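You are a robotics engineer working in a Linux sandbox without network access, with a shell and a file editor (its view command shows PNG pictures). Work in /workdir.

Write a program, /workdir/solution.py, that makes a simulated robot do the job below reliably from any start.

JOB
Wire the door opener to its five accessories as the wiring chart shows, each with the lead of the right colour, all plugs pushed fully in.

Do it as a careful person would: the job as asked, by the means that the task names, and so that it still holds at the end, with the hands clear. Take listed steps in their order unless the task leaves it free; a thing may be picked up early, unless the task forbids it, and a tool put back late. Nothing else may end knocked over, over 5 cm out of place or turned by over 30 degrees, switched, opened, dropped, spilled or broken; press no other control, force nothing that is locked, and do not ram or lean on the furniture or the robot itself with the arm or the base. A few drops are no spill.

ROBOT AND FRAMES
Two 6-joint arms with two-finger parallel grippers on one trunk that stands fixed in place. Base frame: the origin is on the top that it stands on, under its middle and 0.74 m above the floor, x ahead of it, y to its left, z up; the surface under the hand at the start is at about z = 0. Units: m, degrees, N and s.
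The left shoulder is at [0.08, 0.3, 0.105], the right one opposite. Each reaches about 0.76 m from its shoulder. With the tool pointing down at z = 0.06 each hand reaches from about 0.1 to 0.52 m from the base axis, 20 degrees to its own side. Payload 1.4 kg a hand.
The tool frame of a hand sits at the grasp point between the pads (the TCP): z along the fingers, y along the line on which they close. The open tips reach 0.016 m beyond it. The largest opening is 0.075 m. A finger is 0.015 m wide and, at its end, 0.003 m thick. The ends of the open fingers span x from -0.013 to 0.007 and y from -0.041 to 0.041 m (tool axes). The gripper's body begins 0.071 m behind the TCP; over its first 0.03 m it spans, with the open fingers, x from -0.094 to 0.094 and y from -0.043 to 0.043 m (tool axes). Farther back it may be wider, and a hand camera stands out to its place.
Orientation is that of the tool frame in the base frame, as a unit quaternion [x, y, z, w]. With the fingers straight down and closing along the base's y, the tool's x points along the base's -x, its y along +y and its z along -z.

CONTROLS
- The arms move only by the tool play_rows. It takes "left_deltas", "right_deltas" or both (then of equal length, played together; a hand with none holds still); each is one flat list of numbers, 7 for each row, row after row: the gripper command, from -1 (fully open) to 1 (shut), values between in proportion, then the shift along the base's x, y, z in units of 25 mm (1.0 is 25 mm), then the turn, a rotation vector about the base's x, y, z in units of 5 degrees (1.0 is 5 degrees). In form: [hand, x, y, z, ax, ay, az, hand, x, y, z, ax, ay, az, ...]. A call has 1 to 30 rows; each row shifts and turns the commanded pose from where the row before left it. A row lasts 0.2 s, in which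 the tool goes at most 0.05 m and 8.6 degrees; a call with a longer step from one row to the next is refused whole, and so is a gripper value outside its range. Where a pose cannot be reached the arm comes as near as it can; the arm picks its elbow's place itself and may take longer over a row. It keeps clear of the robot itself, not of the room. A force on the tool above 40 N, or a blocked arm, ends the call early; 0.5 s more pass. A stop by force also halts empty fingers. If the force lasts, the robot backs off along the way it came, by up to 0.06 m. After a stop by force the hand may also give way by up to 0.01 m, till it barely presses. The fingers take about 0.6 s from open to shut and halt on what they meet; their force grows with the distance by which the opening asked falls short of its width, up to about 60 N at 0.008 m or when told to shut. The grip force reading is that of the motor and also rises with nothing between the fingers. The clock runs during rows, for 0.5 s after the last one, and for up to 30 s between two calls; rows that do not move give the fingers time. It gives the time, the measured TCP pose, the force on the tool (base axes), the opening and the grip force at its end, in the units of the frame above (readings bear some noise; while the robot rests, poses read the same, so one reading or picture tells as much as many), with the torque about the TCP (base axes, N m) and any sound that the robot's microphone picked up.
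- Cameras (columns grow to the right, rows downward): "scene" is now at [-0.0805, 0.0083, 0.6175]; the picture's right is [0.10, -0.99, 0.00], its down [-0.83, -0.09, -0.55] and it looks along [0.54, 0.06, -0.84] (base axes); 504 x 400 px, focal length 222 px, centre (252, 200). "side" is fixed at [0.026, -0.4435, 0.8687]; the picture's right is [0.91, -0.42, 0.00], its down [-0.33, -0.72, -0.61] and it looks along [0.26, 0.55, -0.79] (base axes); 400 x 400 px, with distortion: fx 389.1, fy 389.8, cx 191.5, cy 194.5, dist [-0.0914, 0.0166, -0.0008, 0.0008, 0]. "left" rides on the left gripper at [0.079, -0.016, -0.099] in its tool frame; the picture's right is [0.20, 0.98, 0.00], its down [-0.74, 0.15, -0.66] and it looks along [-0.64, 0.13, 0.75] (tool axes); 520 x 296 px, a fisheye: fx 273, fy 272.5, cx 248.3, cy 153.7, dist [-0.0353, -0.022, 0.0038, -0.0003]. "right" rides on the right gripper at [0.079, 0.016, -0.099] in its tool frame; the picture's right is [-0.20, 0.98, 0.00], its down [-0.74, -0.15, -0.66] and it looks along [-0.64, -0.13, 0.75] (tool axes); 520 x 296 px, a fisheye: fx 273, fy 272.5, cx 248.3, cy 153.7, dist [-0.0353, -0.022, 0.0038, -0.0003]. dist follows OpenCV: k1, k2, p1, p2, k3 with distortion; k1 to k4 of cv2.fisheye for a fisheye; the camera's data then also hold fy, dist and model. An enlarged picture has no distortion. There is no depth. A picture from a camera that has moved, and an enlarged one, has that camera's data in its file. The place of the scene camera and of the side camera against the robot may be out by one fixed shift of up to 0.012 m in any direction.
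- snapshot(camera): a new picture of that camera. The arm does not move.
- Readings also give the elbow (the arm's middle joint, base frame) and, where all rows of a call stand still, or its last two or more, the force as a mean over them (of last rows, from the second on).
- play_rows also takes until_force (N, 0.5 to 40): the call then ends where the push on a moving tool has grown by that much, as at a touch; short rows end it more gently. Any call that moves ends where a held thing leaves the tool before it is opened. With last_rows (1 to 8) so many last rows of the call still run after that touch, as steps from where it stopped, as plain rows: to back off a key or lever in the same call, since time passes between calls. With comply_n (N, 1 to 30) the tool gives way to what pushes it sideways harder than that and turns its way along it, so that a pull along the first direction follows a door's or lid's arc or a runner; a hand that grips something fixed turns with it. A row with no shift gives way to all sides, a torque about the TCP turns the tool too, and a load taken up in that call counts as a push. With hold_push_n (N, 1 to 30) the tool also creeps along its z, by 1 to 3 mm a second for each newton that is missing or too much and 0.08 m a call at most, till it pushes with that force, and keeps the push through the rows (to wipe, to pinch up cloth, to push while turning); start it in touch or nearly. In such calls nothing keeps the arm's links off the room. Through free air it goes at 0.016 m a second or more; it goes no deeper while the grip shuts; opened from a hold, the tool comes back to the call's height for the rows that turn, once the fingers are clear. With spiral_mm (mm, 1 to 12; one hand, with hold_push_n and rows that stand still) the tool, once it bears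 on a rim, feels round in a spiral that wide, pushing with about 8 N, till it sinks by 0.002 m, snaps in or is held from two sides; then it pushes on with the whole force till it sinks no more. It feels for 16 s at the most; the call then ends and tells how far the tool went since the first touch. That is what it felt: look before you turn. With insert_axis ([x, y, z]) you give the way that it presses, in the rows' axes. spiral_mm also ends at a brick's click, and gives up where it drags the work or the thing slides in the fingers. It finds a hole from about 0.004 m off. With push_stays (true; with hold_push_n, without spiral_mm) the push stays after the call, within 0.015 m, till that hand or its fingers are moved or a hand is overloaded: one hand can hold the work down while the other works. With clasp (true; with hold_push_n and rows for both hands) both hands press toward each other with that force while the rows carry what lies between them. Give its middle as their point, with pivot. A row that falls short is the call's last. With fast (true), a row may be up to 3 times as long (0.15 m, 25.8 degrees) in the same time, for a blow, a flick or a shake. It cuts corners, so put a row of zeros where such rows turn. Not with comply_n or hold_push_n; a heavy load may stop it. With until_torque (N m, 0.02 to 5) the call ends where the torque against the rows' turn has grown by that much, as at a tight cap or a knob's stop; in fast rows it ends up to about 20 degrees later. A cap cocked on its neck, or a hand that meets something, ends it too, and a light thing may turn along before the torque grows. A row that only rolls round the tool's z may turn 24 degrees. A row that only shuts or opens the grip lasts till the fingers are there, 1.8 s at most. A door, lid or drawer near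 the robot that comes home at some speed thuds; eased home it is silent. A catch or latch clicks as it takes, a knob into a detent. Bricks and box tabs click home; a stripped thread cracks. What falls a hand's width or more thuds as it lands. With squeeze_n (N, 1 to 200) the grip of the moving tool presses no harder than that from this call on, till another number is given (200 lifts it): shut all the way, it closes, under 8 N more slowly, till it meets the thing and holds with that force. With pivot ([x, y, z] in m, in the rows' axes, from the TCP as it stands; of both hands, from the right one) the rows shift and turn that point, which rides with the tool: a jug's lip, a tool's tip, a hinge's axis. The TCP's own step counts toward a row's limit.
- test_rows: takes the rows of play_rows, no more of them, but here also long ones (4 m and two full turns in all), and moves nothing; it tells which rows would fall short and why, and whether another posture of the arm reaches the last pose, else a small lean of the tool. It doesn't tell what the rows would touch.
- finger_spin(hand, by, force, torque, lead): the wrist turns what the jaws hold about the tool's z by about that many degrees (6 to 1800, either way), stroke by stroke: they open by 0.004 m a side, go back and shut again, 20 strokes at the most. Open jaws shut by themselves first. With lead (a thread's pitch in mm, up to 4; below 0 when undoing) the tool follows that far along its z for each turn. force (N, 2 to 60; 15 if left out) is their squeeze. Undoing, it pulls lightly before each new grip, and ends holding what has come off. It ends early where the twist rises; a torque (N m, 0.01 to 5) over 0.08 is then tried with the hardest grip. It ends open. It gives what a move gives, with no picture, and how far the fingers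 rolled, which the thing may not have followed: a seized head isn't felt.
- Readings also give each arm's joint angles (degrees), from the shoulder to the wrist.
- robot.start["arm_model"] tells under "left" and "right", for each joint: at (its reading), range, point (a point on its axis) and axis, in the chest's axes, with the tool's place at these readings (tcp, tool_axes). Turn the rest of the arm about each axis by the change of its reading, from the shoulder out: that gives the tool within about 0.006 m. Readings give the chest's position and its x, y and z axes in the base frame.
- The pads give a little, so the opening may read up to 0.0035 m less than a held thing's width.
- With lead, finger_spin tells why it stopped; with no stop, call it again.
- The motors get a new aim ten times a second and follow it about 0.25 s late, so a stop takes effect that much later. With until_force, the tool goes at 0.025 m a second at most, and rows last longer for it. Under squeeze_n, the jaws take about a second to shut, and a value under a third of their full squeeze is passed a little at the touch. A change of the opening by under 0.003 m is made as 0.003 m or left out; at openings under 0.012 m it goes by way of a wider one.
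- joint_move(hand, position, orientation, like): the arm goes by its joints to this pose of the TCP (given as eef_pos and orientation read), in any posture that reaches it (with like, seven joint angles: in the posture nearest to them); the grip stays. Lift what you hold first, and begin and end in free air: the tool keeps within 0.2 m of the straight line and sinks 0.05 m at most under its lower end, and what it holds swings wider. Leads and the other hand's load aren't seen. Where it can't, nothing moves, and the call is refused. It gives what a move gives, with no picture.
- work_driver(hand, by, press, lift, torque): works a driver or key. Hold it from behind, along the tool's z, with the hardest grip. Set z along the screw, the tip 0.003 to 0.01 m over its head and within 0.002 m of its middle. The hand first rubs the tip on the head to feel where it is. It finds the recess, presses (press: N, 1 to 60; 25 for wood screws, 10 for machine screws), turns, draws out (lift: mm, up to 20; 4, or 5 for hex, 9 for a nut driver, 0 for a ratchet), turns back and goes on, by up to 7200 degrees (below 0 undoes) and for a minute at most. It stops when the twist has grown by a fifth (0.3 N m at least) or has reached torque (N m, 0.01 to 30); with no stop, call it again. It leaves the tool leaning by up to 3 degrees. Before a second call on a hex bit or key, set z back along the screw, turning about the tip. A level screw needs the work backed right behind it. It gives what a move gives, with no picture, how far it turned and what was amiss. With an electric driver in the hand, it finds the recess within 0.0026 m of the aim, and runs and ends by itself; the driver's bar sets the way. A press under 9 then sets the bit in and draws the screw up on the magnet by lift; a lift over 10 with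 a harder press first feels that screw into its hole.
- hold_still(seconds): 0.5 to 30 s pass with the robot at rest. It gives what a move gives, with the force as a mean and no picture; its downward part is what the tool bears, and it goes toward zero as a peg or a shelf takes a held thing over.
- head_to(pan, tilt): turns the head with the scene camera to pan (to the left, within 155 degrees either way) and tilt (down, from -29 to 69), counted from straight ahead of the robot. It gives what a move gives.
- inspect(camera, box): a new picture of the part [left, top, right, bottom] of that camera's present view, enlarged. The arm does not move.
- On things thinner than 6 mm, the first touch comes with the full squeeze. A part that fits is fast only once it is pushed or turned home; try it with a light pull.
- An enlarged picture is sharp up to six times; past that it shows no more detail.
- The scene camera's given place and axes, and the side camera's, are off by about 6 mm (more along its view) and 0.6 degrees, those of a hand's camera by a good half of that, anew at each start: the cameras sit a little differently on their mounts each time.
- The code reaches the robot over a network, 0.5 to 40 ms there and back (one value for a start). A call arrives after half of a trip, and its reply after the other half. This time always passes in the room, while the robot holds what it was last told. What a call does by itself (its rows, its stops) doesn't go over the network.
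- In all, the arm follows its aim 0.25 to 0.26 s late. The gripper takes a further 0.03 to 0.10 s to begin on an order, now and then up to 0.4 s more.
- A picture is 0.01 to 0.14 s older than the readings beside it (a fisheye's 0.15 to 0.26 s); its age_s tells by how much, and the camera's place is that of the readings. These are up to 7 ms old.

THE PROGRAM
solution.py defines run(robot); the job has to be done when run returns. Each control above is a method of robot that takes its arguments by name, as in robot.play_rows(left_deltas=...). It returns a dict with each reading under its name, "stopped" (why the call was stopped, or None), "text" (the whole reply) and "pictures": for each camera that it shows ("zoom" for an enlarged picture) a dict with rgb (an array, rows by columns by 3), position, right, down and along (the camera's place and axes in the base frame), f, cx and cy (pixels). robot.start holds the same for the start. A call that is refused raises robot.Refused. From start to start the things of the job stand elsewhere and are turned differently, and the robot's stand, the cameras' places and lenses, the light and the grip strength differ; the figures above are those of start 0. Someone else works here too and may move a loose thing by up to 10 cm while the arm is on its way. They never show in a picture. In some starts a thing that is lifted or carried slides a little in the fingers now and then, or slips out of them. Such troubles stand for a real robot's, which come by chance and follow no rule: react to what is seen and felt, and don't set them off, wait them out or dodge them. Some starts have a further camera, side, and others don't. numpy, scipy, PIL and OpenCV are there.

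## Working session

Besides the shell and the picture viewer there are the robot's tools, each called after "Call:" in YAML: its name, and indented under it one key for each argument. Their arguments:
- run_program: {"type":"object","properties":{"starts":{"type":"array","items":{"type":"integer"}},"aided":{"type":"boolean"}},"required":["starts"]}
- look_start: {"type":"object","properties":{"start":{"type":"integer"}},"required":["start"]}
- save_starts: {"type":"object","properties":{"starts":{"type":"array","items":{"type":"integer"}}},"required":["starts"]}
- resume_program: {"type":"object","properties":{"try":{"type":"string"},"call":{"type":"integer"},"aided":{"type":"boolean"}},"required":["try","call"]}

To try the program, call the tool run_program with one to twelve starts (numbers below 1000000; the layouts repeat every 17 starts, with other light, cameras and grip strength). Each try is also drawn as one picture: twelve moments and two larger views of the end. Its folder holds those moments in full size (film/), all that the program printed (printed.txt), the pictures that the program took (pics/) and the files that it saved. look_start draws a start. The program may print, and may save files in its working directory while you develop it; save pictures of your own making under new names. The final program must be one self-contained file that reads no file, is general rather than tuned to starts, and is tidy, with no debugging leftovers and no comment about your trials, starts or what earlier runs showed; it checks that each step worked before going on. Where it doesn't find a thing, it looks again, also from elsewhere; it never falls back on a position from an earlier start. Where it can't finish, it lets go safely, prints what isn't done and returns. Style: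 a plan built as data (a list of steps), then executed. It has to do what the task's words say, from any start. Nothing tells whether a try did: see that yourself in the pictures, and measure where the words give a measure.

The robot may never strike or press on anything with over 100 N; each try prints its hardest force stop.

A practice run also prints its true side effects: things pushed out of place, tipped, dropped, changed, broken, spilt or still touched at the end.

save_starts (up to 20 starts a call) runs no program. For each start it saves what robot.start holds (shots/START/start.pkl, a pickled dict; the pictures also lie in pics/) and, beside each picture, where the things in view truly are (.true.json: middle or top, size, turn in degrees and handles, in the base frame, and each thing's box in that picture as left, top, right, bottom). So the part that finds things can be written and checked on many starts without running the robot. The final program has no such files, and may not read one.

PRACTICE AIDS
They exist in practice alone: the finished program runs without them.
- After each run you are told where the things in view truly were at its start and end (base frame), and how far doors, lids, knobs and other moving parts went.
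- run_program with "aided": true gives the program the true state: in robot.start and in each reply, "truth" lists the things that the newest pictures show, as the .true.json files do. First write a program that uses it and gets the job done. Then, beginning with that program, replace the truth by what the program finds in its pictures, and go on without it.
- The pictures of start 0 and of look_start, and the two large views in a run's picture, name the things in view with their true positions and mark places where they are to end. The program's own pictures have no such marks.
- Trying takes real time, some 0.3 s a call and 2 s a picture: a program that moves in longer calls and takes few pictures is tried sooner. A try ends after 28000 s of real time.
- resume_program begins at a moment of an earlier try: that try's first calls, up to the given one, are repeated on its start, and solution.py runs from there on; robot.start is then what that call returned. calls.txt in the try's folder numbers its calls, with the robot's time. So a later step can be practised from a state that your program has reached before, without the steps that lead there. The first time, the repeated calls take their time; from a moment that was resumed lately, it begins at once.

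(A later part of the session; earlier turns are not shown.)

```bash
cd /workdir && wc -l src/*.py && cat src/f_job.py | sed -n 1,620p
```

```text
   122 src/a_geom.py
   272 src/b_arm.py
   289 src/c_vision.py
   106 src/d_text.py
   254 src/e_bench.py
   922 src/f_job.py
    60 src/x1.py
    83 src/x2.py
   103 src/x3.py
    22 src/x4.py
    22 src/x5.py
    18 src/x6.py
    35 src/x7.py
    41 src/z_dev.py
  2349 total


# ---------------------------------------------------------------- holding a plug

LEAN = deg(30)                          # keeps the hand's body off the devices
PINCH_DEPTH = 0.0035                    # of the fingertips, below a plug's axis: clear of cables on the table
OPENING, NARROW, RELEASE = 0.03, 0.018, 0.025
HOVER, POISED = 0.055, 0.008            # heights above a grasp from which the hand camera looks

# along: the fingertips' place on the plug; run_up: from how far behind they come
Grasp = collections.namedtuple("Grasp", "lean turn along run_up")
PLUGGING = Grasp(LEAN, 0.0, -0.0125, 0.016)
PRESSING = Grasp(deg(42), 0.0, -0.0125, 0.016)      # from farther behind: stronger, and clear of a lens hood
SHIFTING = [Grasp(deg(lean), turn, -0.005 * np.cos(turn), 0.016 * (lean == 30))
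            for turn in (0.0, np.pi) for lean in (30, 15, 3, -12, -25)]


def hand_hull():
    """Points on the outside of the open hand and its camera, in the tool frame."""
    points = []
    for z in np.arange(0.016, -0.072, -0.008):
        front, rear = max(0.6 * z - 0.018, (z - 0.0135) / 0.42), 0.016 - 0.55 * z
        thickness = max(0.0062 - 0.2 * z, min(0.002 - 0.7 * z, 0.028))
        for x, y in ((front, 0.0), (rear, 0.0), (0.0, thickness)):
            points += [[x, side * (OPENING / 2 + y), z] for side in (-1, 1)]
    points += itertools.product(np.linspace(-0.094, 0.094, 5), (-0.043, 0, 0.043), (-0.071, -0.101))
    points += itertools.product((0.1,), (-0.035, 0, 0.035), (-0.09, -0.125))
    return np.array(points)


HULL = hand_hull()


def tool_pose(plug, grasp):
    """Where the tool stands when it holds a plug that lies at this pose."""
    forward = plug.axes[:, 0]
    rise = np.arcsin(forward[2]) * np.cos(grasp.turn)
    tool = rot(UP * (yaw_of(forward) + grasp.turn)) @ leaning(grasp.lean + min(rise, deg(6)))
    return plug.centre + forward * grasp.along - UP * PINCH_DEPTH - tool @ FINGERTIP, tool


def approach(arm, plug, grasp, height):
    """The posture at this height on the way down to a grasp, or None."""
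    position, tool = tool_pose(plug, grasp)
    step = UP * height + heading(yaw_of(tool[:, 0])) * grasp.run_up * (height > 0)
    if height > POISED:
        return arm.solve(position + step, tool)
    q = arm.solve(position, tool)
    return None if q is None else arm.shifted(q, step)


class Held:
    """A plug between the fingers: its centre and axes in the tool frame."""

    def __init__(self, arm, colour, plug):
        self.arm, self.colour, self.source = arm, colour, plug
        self.centre = arm.axes.T @ (plug.centre - arm.position) * [1, 0, 1]
        forward = unit(arm.axes.T @ plug.axes[:, 0] * [1, 0, 1])
        sideways = np.array([0.0, np.sign(arm.axes[:, 1] @ plug.axes[:, 1]), 0.0])
        self.axes = np.c_[forward, sideways, np.cross(forward, sideways)]
        self.taken = self.centre, self.axes

    @property
    def tip(self):
        return self.centre + self.axes[:, 0] * TIP

    def pose(self):
        return Plug(self.arm.position + self.arm.axes @ self.centre, self.arm.axes @ self.axes)

    def tool_for(self, plug):
        """The tool pose that brings the plug to this pose."""
        tool = plug.axes @ self.axes.T
        return plug.centre - tool @ self.centre, tool

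    def feel(self):
        if self.arm.gap < 0.0125:
            raise Trouble(f"the {self.colour} plug slipped out of the fingers")

    def check(self, view):
        """Measure where the plug sits in the fingers now: it may have slid."""
        self.feel()
        arm = self.arm
        rate = plug_rate(self.colour, close_up_likeness(view, self.colour, arm.tint))
        hidden = covered(view, arm.finger_solids())
        centre, axes = arm.position + arm.axes @ self.taken[0], arm.axes @ self.taken[1]
        *pose, match = fit_plug(view, centre, axes, rate, [0.0006] * 3 + [0.01, 0.012, 0.01], 0.0015, hidden)
        if match < 0.65:
            *slid, better = max((fit_plug(view, centre + axes @ [ahead, 0, up], axes @ rot([0, pitch, 0]), rate,
                                          [0.003, 0.0006, 0.003, 0.01, 0.1, 0.01], 0.003, hidden)
                                 for ahead in (0, -0.006, 0.006) for up in (0, -0.004, 0.004)
                                 for pitch in deg([0, -14, 14])), key=lambda fit: fit[2])
            note("   slid?", match, better)  #DBG
            if better > max(match + 0.12, 0.55):
                pose, match = slid, better
                self.taken = arm.axes.T @ (pose[0] - arm.position), arm.axes.T @ pose[1]
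        if match < 0.35:
            raise Trouble(f"the {self.colour} plug does not show between the fingers")
        self.centre, self.axes = arm.axes.T @ (pose[0] - arm.position), arm.axes.T @ pose[1]
        note("   held", self.centre * 1000, np.degrees(rotvec(leaning(LEAN) @ self.axes)), match)  #DBG

    def hides(self, view):
        return covered(view, self.arm.finger_solids() + plug_parts(*self.pose())[:2], 0.0008)

    def check_unhooked(self):
        """Make sure that no other cable has come up with the plug."""
        arm, plug = self.arm, self.pose()
        view = arm.look(plug.centre, 0.028)
        top = [[x, y, HALF_WIDTH] for x in np.linspace(-0.012, 0.012, 13) for y in (-0.004, 0, 0.004)]
        uv = view.project(plug.centre + np.array(top) @ plug.axes.T)
        planes = hsv(sample(view.image, uv)[None], arm.tint)
        own = 180 if self.colour == "white" else hue_distance(planes[0], self.colour)    # a sheen shifts its hue
        foreign = max(np.mean(hue_likeness(planes, colour) * (planes[1] > 0.66 * (colour != "purple"))
                              * (4 * hue_distance(planes[0], colour) < own)) for colour in HUES)
        keep(view, "lifted " + self.colour, tint=arm.tint, pose=tuple(plug))  #DBG
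        note("   foreign", float(foreign))  #DBG
        if foreign > 0.1:
            raise Trouble(f"another cable lies across the {self.colour} plug")

    def way(self, poses, step=0.02):
        """The arm's path that takes the plug through these poses, or None."""
        path = self.arm.line([self.tool_for(pose) for pose in poses], step=step)
        return path if path is not None and self.arm.admits(path) else None

    def haul(self, poses, step=0.02):
        """Move the plug through these poses, but stop if its cable holds it back."""
        arm, path = self.arm, self.way(poses, step)
        if path is None:
            raise Trouble(f"the {arm.side} arm cannot carry the {self.colour} plug there")
        for part in np.array_split(path, (len(path) + 1) // 2):
            arm.move(part, 1)
            lag = arm.forward(part[-1])[0] - arm.position
            note("   haul", arm.position * 1000, lag * 1000, arm.gap * 1000)  #DBG
            self.feel()
            if np.linalg.norm(lag) > 0.017:
                raise Trouble(f"the {self.colour} lead is caught")


# ---------------------------------------------------------------- what the hands do

LOW_CARRY, HIGH_CARRY = 0.035, 0.075    # over the bare table, and over cables that hang from sockets
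REACH = 0.52                            # farther out an arm sags and sticks
GENTLE = (6, 14)                        # N, to get a pin into its hole
ROCKING = [(0, 0), (3.5, 0), (-3.5, 0), (0, 3.5), (0, -3.5)]            # degrees, nose down and leftward
FIRM = [(21, 0, 0)] + [(force, *turn) for force in (25, 30) for turn in ROCKING]
HOME = (26, 0, 0)                       # after the snap, down to the stop
FIRMEST = [(force, *turn) for force in (26, 31, 35) for turn in ROCKING] + [(42, 0, 0), (46, 0, 0)]
NUDGES = [(0, 0), (0, 0), (0, -1.5), (0, 1.5), (1.5, 0), (-1.5, 0)]     # mm, leftward and up


class Hands:
    """Both arms at the bench. Places are given as the head sees them; each arm reckons them a little differently."""

    def __init__(self, robot, bench):
        self.arms = [Arm(robot, side) for side in ("left", "right")]
        self.bench = bench
        self.sighted = {arm: {} for arm in self.arms}   # socket: its pose as that arm reckons it
        self.awkward = []                               # (arm, grasp, where) of each grip that did not come off
        self.held = None

    # ------------------------------------------------ getting about

    def landmark(self, arm, point):
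        """The socket nearest to this point among those that the arm has measured."""
        return min(self.sighted[arm], key=lambda name: distance(self.bench.sockets[name], point))

    def offset(self, arm, point):
        """What to add to a place seen by the head to get it as this arm reckons."""
        if not self.sighted[arm]:
            return np.zeros(3)
        name = self.landmark(arm, point)
        return self.sighted[arm][name].centre - self.bench.sockets[name]

    def reckoned(self, arm, plug):
        return Plug(plug.centre + self.offset(arm, plug.centre), plug.axes)

    def room(self, arm, q):
        """The hand's distance from the devices, the plugs that stand in them and the robot's own feet."""
        position, axes, _ = arm.forward(q)
        hull = position + HULL @ axes.T
        feet = [(other.points[0], 0.045) for other in self.arms] + [(np.zeros(3), 0.03)]
        room = min(distance(hull[:, :2], foot[:2]).min() - radius for foot, radius in feet)
        bench = self.bench
        boxes = [([0, bench.span[0], 0], [0.13, bench.span[1], 0.105])]
        for name, socket in bench.sockets.items():
            along = bench.local(socket)[1]
            if name in bench.standing:
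                boxes.append(([-0.032, along - 0.008, 0.037], [0, along + 0.008, 0.053]))
            if name.startswith("BEAM"):
                boxes.append(([-0.014, along - 0.013, 0.06], [0, along + 0.013, 0.088]))
        low, high = np.array(boxes).transpose(1, 0, 2)[:, :, None]
        local = bench.local(hull - self.offset(arm, position))
        return min(room, np.linalg.norm(over(np.maximum(low - local, local - high)), axis=-1).min())

    def can_take(self, arm, plug, grasp):
        """Whether a hand gets to a plug in this way, with a little to spare near the arm's foot."""
        centre, axes = self.reckoned(arm, plug)
        failed = [where for *way, where in self.awkward if way == [arm, grasp]]
        if distance(centre, arm.points[0]) > REACH or any(distance(where, plug.centre) < 0.02 for where in failed):
            return False
        for spare in (0.007 * unit((arm.points[0] - centre) * [1, 1, 0]) - 0.004 * UP, 0.0):
            postures = []
            for height in (0, POISED, HOVER):
                q = approach(arm, Plug(centre + spare, axes), grasp, height)
                if q is None or arm.margin(q) < deg(2) or self.room(arm, q) < 0.003:
                    return False
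                postures.insert(0, q)
        return self.route(arm, postures) is not None

    def can_move(self, arm, plug, grasp, place):
        """Whether a hand that gets to a plug in this way can also carry it to that place."""
        if not self.can_take(arm, place, grasp):
            return False
        ends = [tool_pose(self.reckoned(arm, pose), grasp) for pose in (plug, place)]
        path = arm.line([(position + UP * LOW_CARRY, tool) for position, tool in ends], arm.solve(*ends[0]))
        return path is not None and min(map(arm.margin, path)) > deg(4) and self.route(arm, path) is not None

    def can_serve(self, arm, name):
        seat = Plug(self.bench.seat(name), self.bench.axes)
        return distance(seat.centre, arm.points[0]) < REACH and arm.solve(*tool_pose(seat, PLUGGING)) is not None

    def nearest(self, point):
        return sorted(self.arms, key=lambda arm: distance(point, arm.points[0]))

    def server(self, plug, name):
        """The arm best placed to bring a plug from this pose straight to a socket, or None."""
        arms = self.nearest((2 * self.bench.sockets[name] + plug.centre) / 3)
        return next((arm for arm in arms if self.can_serve(arm, name) and self.can_take(arm, plug, PLUGGING)), None)

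    def route(self, arm, goals):
        """A path for an empty hand to these postures, high enough to clear everything, or None."""
        spare = min(0.015, *(self.room(arm, q) for q in [arm.q] + goals)) - 0.004
        for height in (0.11, 0.135, 0.16, 0.2, 0.25):
            up, down = ([arm.raised(q, level) for level in (0.07, height)] for q in (arm.q, goals[0]))
            path = arm.between(up + down[::-1] + goals, 0.035)
            if (all(arm.forward(q)[0][2] > 0.08 for q in np.linspace(up[1], down[1], 12))
                    and all(self.room(arm, q) > spare for q in path) and arm.admits(path)):
                return path
        return None

    def travel(self, arm, goal):
        if goal is None:
            raise Trouble(f"out of the {arm.side} arm's reach")
        for other in self.arms:
            if other is not arm:
                self.park(other)
        if arm.parked:      # a stop of either arm shifts the aims of both
            arm.jump(PARKED)
        arm.move(self.route(arm, [goal]))

    def park(self, arm):
        if not arm.parked:
            if self.route(arm, [PARKED]) is None:   # folded up tight: first unfold a little
                arm.move(arm.between([arm.shifted(arm.q, heading(-arm.outward * arm.q[0]) * 0.02 + UP * 0.02)], 0.01))
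            arm.move(self.route(arm, [PARKED]))

    # ------------------------------------------------ getting ready

    def ready(self, arm):
        """Find the hand camera's true place from the fingertips, then swing out of the head's view."""
        arm.fingers(0.04, 0)
        arm.move(arm.between([RAISED], 0.035), 0)
        arm.jump(RAISED)
        for turn in (-28, -42, -16, -55):
            arm.move(arm.between([deg([turn, 0, 100, 78, 90, 0])], 0.035))
            middle = arm.position + arm.axes @ FINGERTIP
            view = arm.look(middle, 0.035)
            expected = middle + np.outer([-1, 1], arm.axes[:, 1]) * (arm.gap / 2 + 0.0015)
            found = find_fingertips(view, expected, arm.axes[:, 2])
            keep(view, "tips")  #DBG
            if found is not None:
                break
        arm.move(arm.between([PARKED], 0.035), 0)
        if found is None:
            raise Trouble(f"could not make out the {arm.side} fingertips")
        tool = view.axes @ arm.camera_axes.T
        arm.camera_at = arm.camera_at + tool.T @ (middle - found)
        note("mount", arm.side, tool.T @ (middle - found) * 1000)  #DBG
        tint = np.median(view.image[:view.size[1] // 3].reshape(-1, 3), 0)
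        arm.tint = tint / tint.mean()

    def take_bearings(self, arm, near):
        """Tie an arm's reckoning to the head's at an accessory's socket, which has no look-alike beside it."""
< truncated lines 299-357 >
...plug = self.reckoned(arm, plug)
        arm.fingers(OPENING, 0)
        self.travel(arm, approach(arm, plug, grasp, HOVER))
        plug = self.find(arm, colour, plug, 0.027)
        behind = approach(arm, plug, grasp, POISED)
        if behind is None:
            raise Trouble(f"the {colour} plug lies out of reach")
        arm.fingers(NARROW if grasp.run_up else OPENING, 0)     # keeps other cables out on the way down
        level = arm.forward(behind)[0][2]
        arm.move(arm.between([arm.raised(behind, level + 0.024)], 0.012))
        arm.move(arm.between([arm.raised(behind, level + 0.008)], 0.007), 0)
        arm.fingers(OPENING, 1)
        arm.move(arm.between([behind], 0.007), 1)
        for attempt in range(7):
            plug = self.track(arm, colour, plug)
            error = (tool_pose(plug, grasp)[0] - arm.position) @ plug.axes
            note("   error", error * 1000)  #DBG
            miss = np.abs(error / [0.0015, 0.003, 0.0015]).max()
            if miss < 1 + 0.2 * over(attempt - 2) or attempt == 6:
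                break
            if abs(error[0]) > 0.008 or error[2] < -0.006:      # not there yet: line up first, and stay off the table
                error = error * [abs(error[1]) < 0.004, 1, 1] + [0, 0, 0.003 if abs(error[1]) < 0.004 else POISED]
            arm.shift(plug.axes @ error, tries=1)
        if miss > 3:
            raise Trouble(f"something keeps the hand from the {colour} plug")
        self.held = Held(arm, colour, plug)
        arm.fingers(0.0, 5)
        note("grip", arm.gap * 1000, self.held.centre * 1000, np.degrees(rotvec(leaning(LEAN) @ self.held.axes)), "err", error * 1000)  #DBG
        if not 0.0128 < arm.gap < 0.0155:
            raise Trouble(f"the grip on the {colour} plug is not clean")
        self.awkward.pop()

    def lift(self):
        """Draw the held plug from under whatever lies over its pin, and raise it well clear of the devices."""
        held, bench = self.held, self.bench
        centre, axes = held.pose()
        seen = centre - self.offset(held.arm, centre)
        others = [lead for lead in bench.leads if lead.colour != held.colour]
        pinned = bench.gap_to(others, seen + np.outer([0.012, 0.022], axes[:, 0])).min() < 0.012
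        for draw in (0.035, 0.02, 0.0) if pinned else (0.004, 0.0):
            drawn = centre + UP * 0.003 - heading(yaw_of(axes[:, 0])) * draw
            away = bench.axes[:, 0] * over(bench.local(seen + drawn - centre)[0] + 0.065)
            poses = [Plug(drawn, axes), Plug(drawn - away + UP * 0.024, axes)]
            if held.way(poses):
                break
        held.haul(poses)

    def carry(self, goal):
        """Carry the held plug, over any cable that hangs in its way, to this pose (as its arm reckons)."""
        held, bench = self.held, self.bench
        start = held.pose()
        offset = self.offset(held.arm, start.centre)
        hanging = [lead for lead in bench.leads if lead.colour != held.colour and bench.standing & set(lead.sockets)]
        crosses = bench.gap_to(hanging, np.linspace(start.centre, goal.centre, 30) - offset).min() < 0.05
        for height in np.linspace(HIGH_CARRY, LOW_CARRY, 3) if crosses else [LOW_CARRY]:
            level = UP * max(height + offset[2], goal.centre[2])
            poses = [Plug(pose.centre * [1, 1, 0] + level, pose.axes) for pose in (start, goal)] + [goal]
            if held.way(poses):
                break
        held.haul(poses)

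    def let_go(self, arm):
        arm.fingers(RELEASE)
        self.held = None
        back = heading(yaw_of(arm.axes[:, 0])) * 0.02 - self.bench.axes[:, 0] * 0.005
        clear = arm.shifted(arm.q, back + UP * 0.015)
        if arm.margin(clear) < 0 or self.room(arm, clear) < min(self.room(arm, arm.q), 0.003) or not arm.admits([clear]):
            clear = arm.q
        arm.move(arm.between([clear, arm.raised(clear, arm.position[2] + 0.035)], 0.015), 0)

    def lay_down(self, place):
        """Carry the held plug to this place on the table and let it go."""
        arm, table = self.held.arm, self.held.source.centre[2]
        centre, axes = self.reckoned(arm, place)
        self.carry(Plug(centre * [1, 1, 0] + UP * (min(table, centre[2]) + 0.003), axes))
        self.let_go(arm)

    def draw_by_cable(self, arm, spot, grasp, way, height):
        """Pinch a cable where it lies on the table and draw it along this way, at this height."""
        self.take_bearings(arm, spot.centre)
        self.awkward.append((arm, grasp, spot.centre))
        spot = self.reckoned(arm, Plug(spot.centre * [1, 1, 0], spot.axes))
        arm.fingers(OPENING, 0)
        self.travel(arm, approach(arm, spot, grasp, HOVER))
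        arm.move(arm.between([approach(arm, spot, grasp, POISED)], 0.012))
        for _ in range(4):      # down, until the table holds the fingertips up
            before = arm.position[2]
            arm.play([arm.aim + arm.shifted(arm.q, UP * -0.007) - arm.q], 2)
            note("   down", arm.position * 1000)  #DBG
            if before - arm.position[2] < 0.003:
                break
        arm.fingers(0.0, 5)
        caught = arm.gap > 0.0005
        note("cable grip", arm.gap * 1000, (tool_pose(spot, grasp)[0] - arm.position) * 1000)  #DBG
        if caught:
            steps = (UP * height, UP * height + way, UP * 0.008 + way)
            arm.move(arm.line([(arm.position + step, arm.axes) for step in steps], step=0.012))
        self.let_go(arm)
        if not caught:
            raise Trouble("the fingers missed the cable")
        self.awkward.pop()

    def put_back(self):
        """Lay a plug that is still in the hand back on the table; one that sticks in a socket stays."""
        held, bench = self.held, self.bench
        held.arm.relax()
        held.feel()
        centre, axes = held.pose()
        offset = self.offset(held.arm, centre)
        table = min(held.source.centre[2], HALF_WIDTH + offset[2] + 0.006)
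        if centre[2] < table + 0.012:
            return
        away = bench.axes[:, 0] * over(bench.local(centre - offset)[0] + 0.06)
        held.haul([Plug(centre - away, axes)], 0.008)
        if held.source.centre[2] < table + 0.01:
            with contextlib.suppress(Trouble):
                return self.carry(held.source)
        held.arm.relax()
        held.feel()
        centre, axes = held.pose()
        held.haul([Plug(centre * [1, 1, 0] + UP * table, axes)])

    def withdraw(self):
        """Lay down whatever is still held, and get the hands out of the way, as far as that can be done."""
        moves = [self.put_back, functools.partial(self.let_go, self.held.arm)] if self.held else []
        if self.bench.sockets:
            moves += [functools.partial(self.park, arm) for arm in self.arms for _ in range(2)]
        for move in moves:
            with contextlib.suppress(Trouble):
                move()

    # ------------------------------------------------ plugging in

    def bring_before(self, name):
        """Carry the held plug to where the socket's ring shows between the fingers."""
        held, arm = self.held, self.held.arm
        socket, axes = self.sighted[arm][name]
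        tilt = np.clip(axes[2, 0] - held.source.axes[2, 0], deg(-2.5), deg(4.5))
        axes = axes @ rot([0, 0.6 * tilt, 0])       # the plug lay level, which tells the tilt better than a ring
        self.sighted[arm][name] = Plug(socket, axes)
        final = arm.solve(*held.tool_for(Plug(socket - axes[:, 0] * TIP, axes)))
        if final is None:
            raise Trouble(f"cannot bring the plug square to {name}")
        position, tool, _ = arm.forward(arm.shifted(final, axes @ arm.peek, held.tip))
        self.carry(Plug(position + tool @ held.centre, tool @ held.axes))

    def enter(self, name):
        """Steer the held plug's pin into the socket's hole, by sight and by touch."""
        held, arm = self.held, self.held.arm
        socket, axes = self.sighted[arm][name]
        inward = axes[:, 0]

        def tip():
            return arm.position + arm.axes @ held.tip

        def go(place, tries=1):
            arm.shift(socket + axes @ place - tip(), held.tip, tries=tries)

        def deeper(point, depth):
            sight_line = point - arm.position - arm.axes @ arm.camera_at
            return point + sight_line * depth / (sight_line @ inward)

        def look(search, depth_spread):
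            view = arm.look([socket, held.pose().centre - inward * HALF_LENGTH], 0.015)
            keep(view, "aim " + name, tint=arm.tint)  #DBG
            held.check(view)
            hidden = held.hides(view)
            rings = find_rings(view, socket, axes, (-0.02, 0.02), (-0.02, 0.02), hidden) if search else []
            guess = rings[0][1] if rings else socket
            centre, _, match = fit_ring(view, guess, axes, (0.003, depth_spread, 0.004), 0.0025, hidden)
            note("   ring", len(rings), (centre - socket) @ axes * 1000, match, "tip", (tip() - centre) @ axes * 1000, truth(held.colour))  #DBG
            return centre if match > (0.4 if search else 0.12) else None

        for aside in ((0, 0, 0), (-0.008, 0, -0.006), (-0.008, 0.007, -0.003), (-0.008, -0.007, -0.003)):
            if distance(tip(), socket + axes @ (arm.peek + aside)) > 0.006:
                go(arm.peek + aside)
            found = look(True, 0.003)
            if found is not None:
                break
        else:
            raise Trouble(f"lost sight of the socket of {name}")
        socket = deeper(found, 0.7 * (socket - found) @ inward)     # a half hidden ring tells its distance badly
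        for nudge in NUDGES:
            aim = np.r_[0.0, nudge] * 0.001
            for stand_off in (0.013, 0.006):
                go(aim - [stand_off, 0, 0])
                found = look(False, 0.0005)
                socket = socket if found is None else found
                if np.linalg.norm(rotvec(axes.T @ held.pose().axes)) > deg(9):
                    raise Trouble(f"the {held.colour} plug has turned in the fingers")
            go(aim - [0.001, 0, 0], 2)
            go(aim + [0.005, 0, 0])
            note("   touch", (tip() - socket) @ axes * 1000, np.degrees(rotvec(axes.T @ held.pose().axes)), truth(held.colour))  #DBG
            rest = arm.q.copy()
            for force in GENTLE:
                arm.push(rest, inward * force, held.tip)
            arm.relax()
            touch = tip()
            note("   pressed", (touch - socket) @ axes * 1000, truth(held.colour))  #DBG
            if arm.snapped or arm.holds_fast():
                return
            arm.shift(-inward * 0.01, held.tip, tries=1)
            if (touch - tip()) @ inward < 0.003:    # it will not come back, so it is in the hole after all
                note("   will not come back")  #DBG
                return
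            # The pin met the face beside the hole, and that tells how far away the face really is.
            note("   MISS", ((touch - socket) @ inward - 0.002) * 1000)  #DBG
            socket = deeper(socket, np.clip((touch - socket) @ inward - 0.002, -0.006, 0.006))
        raise Trouble(f"the pin did not find the hole of {name}")

    def press(self, name, pushes):
        """Push the held plug into its socket, rocking it in case it is wedged, until it is heard to snap home."""
        held, arm = self.held, self.held.arm
        axes = self.sighted[arm][self.landmark(arm, self.bench.sockets[name])].axes
        if (held.pose().axes.T @ axes)[0, 0] < np.cos(deg(15)):
            raise Trouble(f"the {held.colour} plug hangs askew in {name}")
        tip = arm.position + arm.axes @ held.tip + self.bench.axes[:, 0] * 0.003
        for force, pitch, yaw in itertools.chain(itertools.takewhile(lambda _: not arm.snapped, pushes), [HOME]):
            tool = axes @ rot(deg([0, pitch, yaw])) @ held.axes.T
            rest = arm.inverse(tip - tool @ held.tip, tool, arm.q)
            if rest is not None:
                arm.push(rest, axes[:, 0] * force, held.tip)
                note("   push", force, np.array(arm.reply.get(arm.side + "_mean force", arm.force)), pitch, yaw, truth(held.colour))  #DBG
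        arm.relax()
        return arm.snapped


# ---------------------------------------------------------------- the job

SLACK = 0.22                            # how far apart a lead's ends may be before the loose one is dragged
ARCH_MARGIN = 0.03                      # room for the fingers beside a hanging cable
SPRING = deg(40)                        # how far its cable may turn a plug outward once it is let go
PLACES = np.array(list(itertools.product(np.arange(0.15, 0.37, 0.0125), np.arange(-0.5, 0.501, 0.0125), [HALF_WIDTH])))
DRAWS = [heading(yaw) * length for yaw in deg(np.arange(0, 360, 20)) for length in (0.04, 0.06, 0.085, 0.11, 0.14)]
MOVES, ATTEMPTS, ROUNDS = 8, 4, 3

End = collections.namedtuple("End", "lead plug socket side mate mate_socket")   # side: 1 for the left end, else -1


def trailed(centre, paths):
    """The ways that a plug goes when a point of its cable is drawn along these paths."""
    leash, trails = distance(centre, paths[:, 0]), []
    for point in paths.transpose(1, 0, 2):
        centre = point + unit(centre - point) * np.minimum(leash, distance(centre, point))[:, None]
        trails.append(centre)
    return np.stack(trails, 1)


class Job:
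    """Decides which plug goes where, and in what order, so that no cable traps or drags another's plug."""

    def __init__(self, robot):
        self.bench = Bench(robot)
        self.hands = Hands(robot, self.bench)
        self.seated = set()         # sockets in which a plug has snapped home
        self.lead = None            # the lead whose turn it is
        self.later = []             # the leads that come after it, in their order
        self.up_to_date = False     # whether the head has looked since the hands last worked
        self.laid = collections.defaultdict(list)   # socket: where its plug has been laid down so far
        self.fumbled = collections.Counter()        # socket: how often its plug could not be handled
        self.pressed = collections.Counter()        # socket: how often its plug has been pressed in vain

    def survey(self):
        self.bench.search(self.bench.read_chart, "a readable wiring chart")
        self.bench.search(self.bench.find_sockets, "all the sockets")
        note(self.bench.chart, *[x for n, p in self.bench.sockets.items() for x in (n, p * 1000)])  #DBG

    def look_over(self, leads):
        """Bring the picture of the table up to date; look from elsewhere if one of these leads doesn't show."""
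        def attempt():
            if not self.up_to_date:
                self.bench.scan()
                self.seated -= self.bench.empty
            self.up_to_date = all(self.bench.accounted(lead) for lead in leads)
            return self.up_to_date

        self.hands.withdraw()
        with contextlib.suppress(Trouble):
            self.bench.search(attempt, "every plug")
```

```bash
cd /workdir && sed -n 298,358p src/f_job.py
```

```text
        arm.fingers(0.05, 0)
        for stand in ([-0.075, 0, 0.035], [-0.09, 0.015, 0.05], [-0.09, -0.015, 0.03]):
            self.travel(arm, arm.solve(guess + axes @ stand, axes @ leaning(LEAN)))
            view = arm.look(guess, reach + 0.003)
            rings = find_rings(view, guess, axes, (-reach, reach), (-0.035, 0.035))
            fits = [fit_ring(view, point, axes, (0.005, 0.02, 0.08), 0.002) for _, point in rings[:3]]
            keep(view, "sight " + name)  #DBG
            note("sight", name, *[x for f in fits for x in ((f[0] - guess) * 1000, np.degrees(rotvec(f[1])), f[2])])  #DBG
            fits = [f for f in fits if f[2] > 0.78 and abs((f[0] - guess) @ axes[:, 1]) < reach - 0.008]
            if fits:
                self.sighted[arm][name] = Plug(*max(fits, key=lambda f: f[2])[:2])
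                return
        raise Trouble(f"could not make out the socket of {name}")

    # ------------------------------------------------ taking and laying down

    def find(self, arm, colour, guess, reach):
        """The plug that the hand camera sees near this pose."""
        view = arm.look(guess.centre, reach + 0.022)
        likeness, hidden = close_up_likeness(view, colour, arm.tint), covered(view, arm.finger_solids(), 0.001)
        score, centre, axes = search_plug(view, guess.centre, rot(UP * yaw_of(guess.axes[:, 0])), likeness, reach, hidden)
        fits = [fit_plug(view, centre, axes @ rot([roll, 0, 0]), plug_rate(colour, likeness),
                         [0.005] * 3 + [0.1, 0.07, 0.1], 0.002, hidden) for roll in deg([0, -18, 18])]
        *pose, match = fits[0] if fits[0][2] > 0.75 else max(fits, key=lambda fit: fit[2])
        keep(view, "find " + colour, guess=tuple(guess), tint=arm.tint, solids=arm.finger_solids())  #DBG
        note("find", score, (pose[0] - guess.centre) * 1000, pose[0] * 1000, np.degrees(rotvec(pose[1])), match)  #DBG
        if score < 0.3 or match < 0.5:
            raise Trouble(f"the {colour} plug is not where it was seen")
        return Plug(*pose)

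    def track(self, arm, colour, plug):
        view = arm.look(plug.centre, 0.028)
        rate = plug_rate(colour, close_up_likeness(view, colour, arm.tint))
        hidden = covered(view, arm.finger_solids(), 0.001)
        *pose, match = fit_plug(view, *plug, rate, [0.003] * 3 + [0.04] * 3, 0.003, hidden)
        keep(view, "track " + colour, guess=tuple(plug), tint=arm.tint, solids=arm.finger_solids())  #DBG
        note("track", (pose[0] - plug.centre) * 1000, np.degrees(rotvec(pose[1])), match)  #DBG
        return Plug(*pose) if match > 0.65 else self.find(arm, colour, plug, 0.012)

    def take(self, arm, colour, plug, grasp):
        """Home in on a plug with the hand camera, come at it from behind and grip it."""
        self.take_bearings(arm, plug.centre)
        self.awkward.append((arm, grasp, plug.centre))
        plug = self.reckoned(arm, plug)
        arm.fingers(OPENING, 0)
        self.travel(arm, approach(arm, plug, grasp, HOVER))
        plug = self.find(arm, colour, plug, 0.027)
        behind = approach(arm, plug, grasp, POISED)
        if behind is None:
            raise Trouble(f"the {colour} plug lies out of reach")
        arm.fingers(NARROW if grasp.run_up else OPENING, 0)     # keeps other cables out on the way down
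        level = arm.forward(behind)[0][2]
        arm.move(arm.between([arm.raised(behind, level + 0.024)], 0.012))
        arm.move(arm.between([arm.raised(behind, level + 0.008)], 0.007), 0)
        arm.fingers(OPENING, 1)
        arm.move(arm.between([behind], 0.007), 1)
        for attempt in range(7):
            plug = self.track(arm, colour, plug)
            error = (tool_pose(plug, grasp)[0] - arm.position) @ plug.axes
            note("   error", error * 1000)  #DBG
            miss = np.abs(error / [0.0015, 0.003, 0.0015]).max()
```

```bash
cd /workdir && sed -n 620,922p src/f_job.py
```

```text
    def done(self, lead):
        return len(self.seated & set(lead.sockets))

    def loose_ends(self, lead):
        """The lead's plugs on the table, each with its socket: the left plug goes to the left one."""
        bench = self.bench
        plugs = bench.loose[lead.colour]
        sockets = [name for name in lead.sockets if name not in bench.standing | self.seated]
        if len(plugs) == 1:
            sockets.sort(key=lambda name: distance(bench.sockets[name], plugs[0].centre))
        ends = []
        for index, (plug, name) in enumerate(zip(plugs, sockets)):
            left = name == lead.sockets[0]
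            other = lead.sockets[int(left)]
            mate = plugs[1 - index].centre if len(plugs) == len(sockets) == 2 else bench.seat(other)
            ends.append(End(lead, plug, name, 1 if left else -1, mate, other))
        return ends

    # ------------------------------------------------ keeping the plugs free

    def hanging(self):
        return [lead for lead in self.bench.leads if self.done(lead) == 2]

    def held_down(self, lead):
        """Whether a loose lead lies over this one, and would be dragged along with it."""
        return any(other not in self.hanging() for other in self.bench.above[lead])

    def choose_lead(self):
        """Order the leads from the top of the heap down, and so that few plugs have to be moved out of the way."""
        bench = self.bench
        self.look_over([])

        def cost(first, later):
            buried = sum(bench.under_arch([first], end.plug.centre, ARCH_MARGIN) for end in self.loose_ends(later))
            crowded = sum(bench.gap_to([later], end.plug.centre) < 0.013 for end in self.loose_ends(first))
            fenced = sum(bench.under_arch([first], bench.seat(name), 0) for name in later.sockets)
            return 5 * (later in bench.above[first]) + buried + 0.4 * crowded + 0.6 * fenced

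        costs = {pair: cost(*pair) for pair in itertools.permutations(self.later, 2)}
        self.lead, *self.later = min(itertools.permutations(self.later),
                                     key=lambda order: sum(costs[pair] for pair in itertools.combinations(order, 2)))
        note("order", *[lead.colour for lead in [self.lead] + self.later])  #DBG

    def before(self, lead):
        """The other leads that will hang from their sockets by the time this one is plugged in."""
        order = [self.lead] + self.later
        return [other for other in self.bench.leads if other not in order[order.index(lead):]]

    def strain(self, end, points, other):
        """How ill a plug at these points goes with its lead's other end being at `other`: dragged, or crossed."""
        return over(distance(points, other) - SLACK) + over(0.04 - end.side * (points - other)[..., 1])

    def overhead(self, lead):
        """The hanging leads, other than those that this one is seen to lie on."""
        above = self.bench.above
        return [other for other in self.hanging() if lead not in above[other] or other in above[lead]]

    def covered(self, end):
        """Whether another cable is in the way of gripping this plug, or of bringing it to its socket."""
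        bench, lead, (centre, axes) = self.bench, end.lead, end.plug
        trapping = [other for other in self.overhead(lead) if bench.apart(lead, other)]
        body = centre + np.outer([-0.012, -0.006, 0.0], axes[:, 0])
        return (bench.under_arch(trapping, centre, 0) or bench.gap_to(self.overhead(lead), body).min() < 0.007
                or bench.gap_to(bench.others(lead), body).min() < 0.002)

    def hemmed_in(self, end):
        """Whether another plug lies where a finger would have to go."""
        centre, axes = end.plug
        fingers = centre + np.array([[-0.016, side * 0.014, 0] for side in (-1, 1)]) @ axes.T
        return any(distance(fingers, plug.centre + plug.axes[:, 0] * along).min() < 0.011
                   for plugs in self.bench.loose.values() for plug in plugs if plug is not end.plug
                   for along in (-0.012, 0, 0.007))

    def lies_free(self, end):
        return not (self.covered(end) or self.hemmed_in(end))

    def handiness(self, end, points):
        """How far a plug at these points is from being ready for its socket."""
        return (0.4 * distance(points, self.bench.seat(end.socket))
                + self.strain(end, points, self.bench.seat(end.mate_socket))
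                + 3 * self.strain(end, points, end.mate + [0, 0.02 * end.side, 0]))

    def rate(self, end, places):
        """For each of these places for a plug: its drawbacks, and whether the plug would lie free there."""
        bench = self.bench
        points = np.array([place.centre for place in places])
        forward = np.array([place.axes[:, 0] for place in places])
        footprint = points[:, None] + forward[:, None] * np.array([[0.022], [0], [-0.02], [-0.04]])
        crossed = {other: bench.gap_to([other], courses(points, end.mate)).min(1) < 0.004
                   for other in bench.others(end.lead) if other not in self.hanging()}
        costs = (self.handiness(end, points) + 0.3 * distance(points, end.plug.centre) + 0.07 * (1 - forward[:, 0])
                 + 5 * over(0.028 - bench.gap_to(bench.others(end.lead), footprint).min(1))
                 + sum(0.1 * (distance(points, tried) < 0.03) for tried in self.laid[end.socket])
                 + sum(crossed[other] * (0.1 if other in self.before(end.lead) else 0.02) for other in crossed))
        free = (bench.on_open_table(points, 0.065) & (distance(points, end.mate) < CABLE_LENGTH - 0.04)
                & ~bench.under_arch(self.before(end.lead), points, ARCH_MARGIN + 0.012))
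        if self.lead in crossed:    # nothing is laid on the lead whose turn it is
            free &= ~crossed[self.lead] & (bench.gap_to([self.lead], footprint).min(1) > 0.015)
        return costs, free

    def best_move(self, end):
        """The best way to lay this plug somewhere free and handy: (gain, arm, grasp, place), or None."""
        hands = self.hands
        if self.bench.under_arch(self.overhead(end.lead), end.plug.centre, 0):
            return None     # lifted out of a loop, it would wind its cable round it
        places = [Plug(point, axes) for axes in (np.eye(3), rot(UP * deg(25) * end.side)) for point in PLACES]
        costs, free = self.rate(end, places)
        ways = [(arm, grasp) for grasp in SHIFTING for arm in hands.nearest(end.plug.centre)
                if hands.can_take(arm, end.plug, grasp)]
        ways.sort(key=lambda way: distance(way[0].points[0], end.plug.centre) > 0.45)
        for index in [index for index in np.argsort(costs) if free[index]][:600 * bool(ways)]:
            place = places[index]
            sprung = Plug(place.centre, rot(UP * SPRING * end.side))
            if hands.server(place, end.socket) and hands.server(sprung, end.socket):
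                for arm, grasp in ways:
                    if hands.can_move(arm, end.plug, grasp, place):
                        gain = self.handiness(end, end.plug.centre) - self.handiness(end, place.centre)
                        return gain, arm, grasp, place
        return None

    @contextlib.contextmanager
    def holding(self, arm, end, grasp):
        """Pick a plug up to carry it somewhere, and keep count of how often that goes wrong."""
        self.up_to_date = False
        self.fumbled[end.socket] += 1
        self.hands.take(arm, end.lead.colour, end.plug, grasp)
        self.hands.lift()
        if self.fumbled[end.socket] <= ATTEMPTS:
            self.hands.held.check_unhooked()
        yield
        self.fumbled[end.socket] = 0

    def shift(self, ends, least_gain=-np.inf):
        """Lay one of these plugs in a better place. False if there is no such move."""
        moves = [(*move, end) for move, end in zip(map(self.best_move, ends), ends) if move and move[0] > least_gain]
        if not moves:
            return False
        gain, arm, grasp, place, end = max(moves, key=lambda move: move[0])
        note("-- shift", end.lead.colour, end.plug.centre * 1000, arm.side, np.degrees(np.array(grasp[:2])), place.centre * 1000, np.degrees(yaw_of(place.axes[:, 0])), gain)  #DBG
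        self.laid[end.socket].append(place.centre)
        with self.holding(arm, end, grasp):
            self.hands.lay_down(place)
        return True

    def draw(self, end):
        """Draw a plug by its cable to where it lies free. False if no hand gets to the cable."""
        bench, hands = self.bench, self.hands
        mate_is_fast = end.mate_socket in bench.standing
        pulls = [(spot, way) for spot in bench.trace(end.lead.colour, end.plug)[2:] for way in DRAWS
                 if way @ spot.axes[:, 0] < 0.01
                 and not (mate_is_fast and distance(spot.centre + way, end.mate)
                          > CABLE_LENGTH - 0.03 - distance(spot.centre, end.plug.centre))]
        if not pulls:
            return False
        paths = np.array([np.linspace(spot.centre, spot.centre + way, 8) for spot, way in pulls])
        trails = trailed(end.plug.centre, paths)
        places = [Plug(trail[-1], rot(UP * yaw_of(trail[-1] - path[-1]))) for trail, path in zip(trails, paths)]
        costs, free = self.rate(end, places)
        costs += (0.1 * ~free + 0.3 * bench.under_arch(self.before(end.lead), trails[:, -1], 0.012)
                  + distance(paths[:, 0], end.plug.centre) + 10 * over(0.025 - distance(trails[:, -1], end.plug.centre))
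                  + 3 * over(0.04 - end.side * (paths[:, -1] - end.mate)[:, 1])
                  + 10 * over(0.02 - bench.gap_to(bench.others(end.lead), trails)).mean(1)
                  + 15 * over(0.018 - bench.gap_to(bench.others(end.lead), paths[:, 0]))
                  + 15 * over(0.015 - bench.gap_to(self.hanging(), paths[:, 1:]).min(1)))
        for index in np.argsort(costs)[:300]:
            spot, way = pulls[index]
            for grasp, arm in itertools.product(SHIFTING, hands.nearest(spot.centre)):
                if not grasp.run_up and all(hands.can_take(arm, Plug(spot.centre + step, spot.axes), grasp)
                                            for step in (0, way)):
                    note("-- draw", end.lead.colour, end.plug.centre * 1000, arm.side, np.degrees(np.array(grasp[:2])), spot.centre * 1000, way * 1000, places[index].centre * 1000, costs[index], free[index])  #DBG
                    self.up_to_date = False
                    self.laid[end.socket].append(places[index].centre)
                    hands.draw_by_cable(arm, spot, grasp, way, 0.008 if self.covered(end) else 0.04)
                    return True
        return False

    def make_room(self):
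        """Move the plugs of the leads still to come from where this one is going to hang, as far as they lie free."""
        for _ in range(MOVES):
            self.look_over([])
            buried = [end for lead in self.later if not self.held_down(lead) for end in self.loose_ends(lead)
                      if self.bench.under_arch([self.lead], end.plug.centre, ARCH_MARGIN) and self.lies_free(end)]
            if self.done(self.lead) == 2 or not self.shift(buried):
                return

    # ------------------------------------------------ plugging in

    def plug_in(self, count):
        """Go on until `count` ends of the lead are home."""
        bench, lead = self.bench, self.lead
        for move in itertools.count():
            self.look_over([lead])
            half_in = sorted(bench.standing & set(lead.sockets) - self.seated)
            ends = self.loose_ends(lead)
            if self.done(lead) >= count:
                return
            if move == MOVES:
                raise Trouble(f"could not lay the {lead.colour} lead ready")
            if half_in:
                self.finish(lead, half_in[0])
            elif not ends:
                raise Trouble(f"could not find a loose {lead.colour} plug")
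            elif not self.advance(ends, move):
                raise Trouble(f"neither hand gets to the {lead.colour} plug or its cable")

    def advance(self, ends, move):
        """Make the first possible move of these: free a plug, bring the lead nearer, plug it in, fetch it in reach."""
        def drag(end):
            seat = self.bench.seat(end.socket)
            return sum(self.strain(mate, mate.plug.centre, seat) for mate in ends if mate is not end)

        free = [end for end in ends if self.lies_free(end)]
        end = min(ends, key=lambda e: drag(e) + 0.02 * (not any(e is f for f in free))
                  + 0.01 * (not self.hands.server(e.plug, e.socket)) + 0.001 * distance(e.mate, self.bench.seat(e.socket)))
        note("-- ends", *[x for e in ends for x in (e.socket, drag(e), bool(self.covered(e)), self.hemmed_in(e))])  #DBG
        stuck = move == 0 and self.fumbled[end.socket] % 3 == 2
        return (move < 3 and any(self.draw(e) for e in ends if not self.lies_free(e))
                or stuck and (self.draw(end) or self.shift([end]))
                or move < 5 and drag(end) > 0.03 and self.shift(free, 0.015)
                or self.connect(end) or self.shift([end]) or self.draw(end))

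    def connect(self, end):
        """Take a plug to its socket and push it home. False if no hand can do so from where it lies."""
        hands = self.hands
        arm = hands.server(end.plug, end.socket)
        if arm is None:
            return False
        note("-- connect", end.lead.colour, end.socket, arm.side)  #DBG
        hands.sight(arm, end.socket)
        with self.holding(arm, end, PLUGGING):
            hands.bring_before(end.socket)
        arm.snapped = False
        hands.enter(end.socket)
        if hands.press(end.socket, FIRM):
            self.seated.add(end.socket)
        elif not arm.holds_fast():
            raise Trouble(f"the plug does not hold in {end.socket}")
        hands.let_go(arm)
        return True

    def finish(self, lead, name):
        """Push home a plug that stands in its socket but has not snapped in."""
        hands, bench = self.hands, self.bench
        arm = hands.nearest(bench.sockets[name])[0]
        note("-- finish", name)  #DBG
        if self.pressed[name] >= ATTEMPTS:
            raise Trouble(f"the plug was not heard to snap home in {name}")
        self.up_to_date, arm.snapped = False, False
        hands.take(arm, lead.colour, Plug(bench.seat(name) - bench.axes[:, 0] * 0.004, bench.axes), PRESSING)
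        if hands.press(name, FIRMEST):
            self.seated.add(name)
        self.pressed[name] += not arm.snapped
        hands.let_go(arm)

    # ------------------------------------------------ the plan

    def preparation(self):
        steps = [(f"get the {arm.side} arm ready", self.hands.ready, (arm,)) for arm in self.hands.arms]
        return steps + [("read the chart and find the sockets", self.survey, ())]

    def wiring(self):
        """The steps for all the leads that are not yet in at both ends."""
        self.look_over(self.bench.leads)
        self.later = [lead for lead in self.bench.leads if self.done(lead) < 2]
        return len(self.later) * [("choose the next lead", self.choose_lead, ()),
                                  ("make room for a lead", self.make_room, ()),
                                  ("plug in a lead's one end", self.plug_in, (1,)),
                                  ("make room for a lead", self.make_room, ()),
                                  ("plug in a lead's other end", self.plug_in, (2,))]

    def left_to_do(self):
        return [f"the {lead.colour} lead is not plugged into {name}"
                for lead in self.bench.leads for name in lead.sockets if name not in self.seated]


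def execute(job, plan):
    """Carry out the steps; one that fails is tried again. Gives those that did not work out."""
    failed = []
    for title, action, arguments in plan:
        for _ in range(ATTEMPTS):
            note("==", title, REC.time)  #DBG
            try:
                action(*arguments)
                break
            except Trouble as trouble:
                reason = trouble
                note("TROUBLE", int(REC.time), trouble)  #DBG
                job.hands.withdraw()
        else:
            failed.append(f"could not {title}: {reason}")
    return failed


def run(robot):
    job = Job(robot)
    failed = execute(job, job.preparation())
    if not failed:
        for _ in range(ROUNDS):
            failed = execute(job, job.wiring())
    job.hands.withdraw()
    for line in failed + job.left_to_do():
        print("Not done:", line)
```

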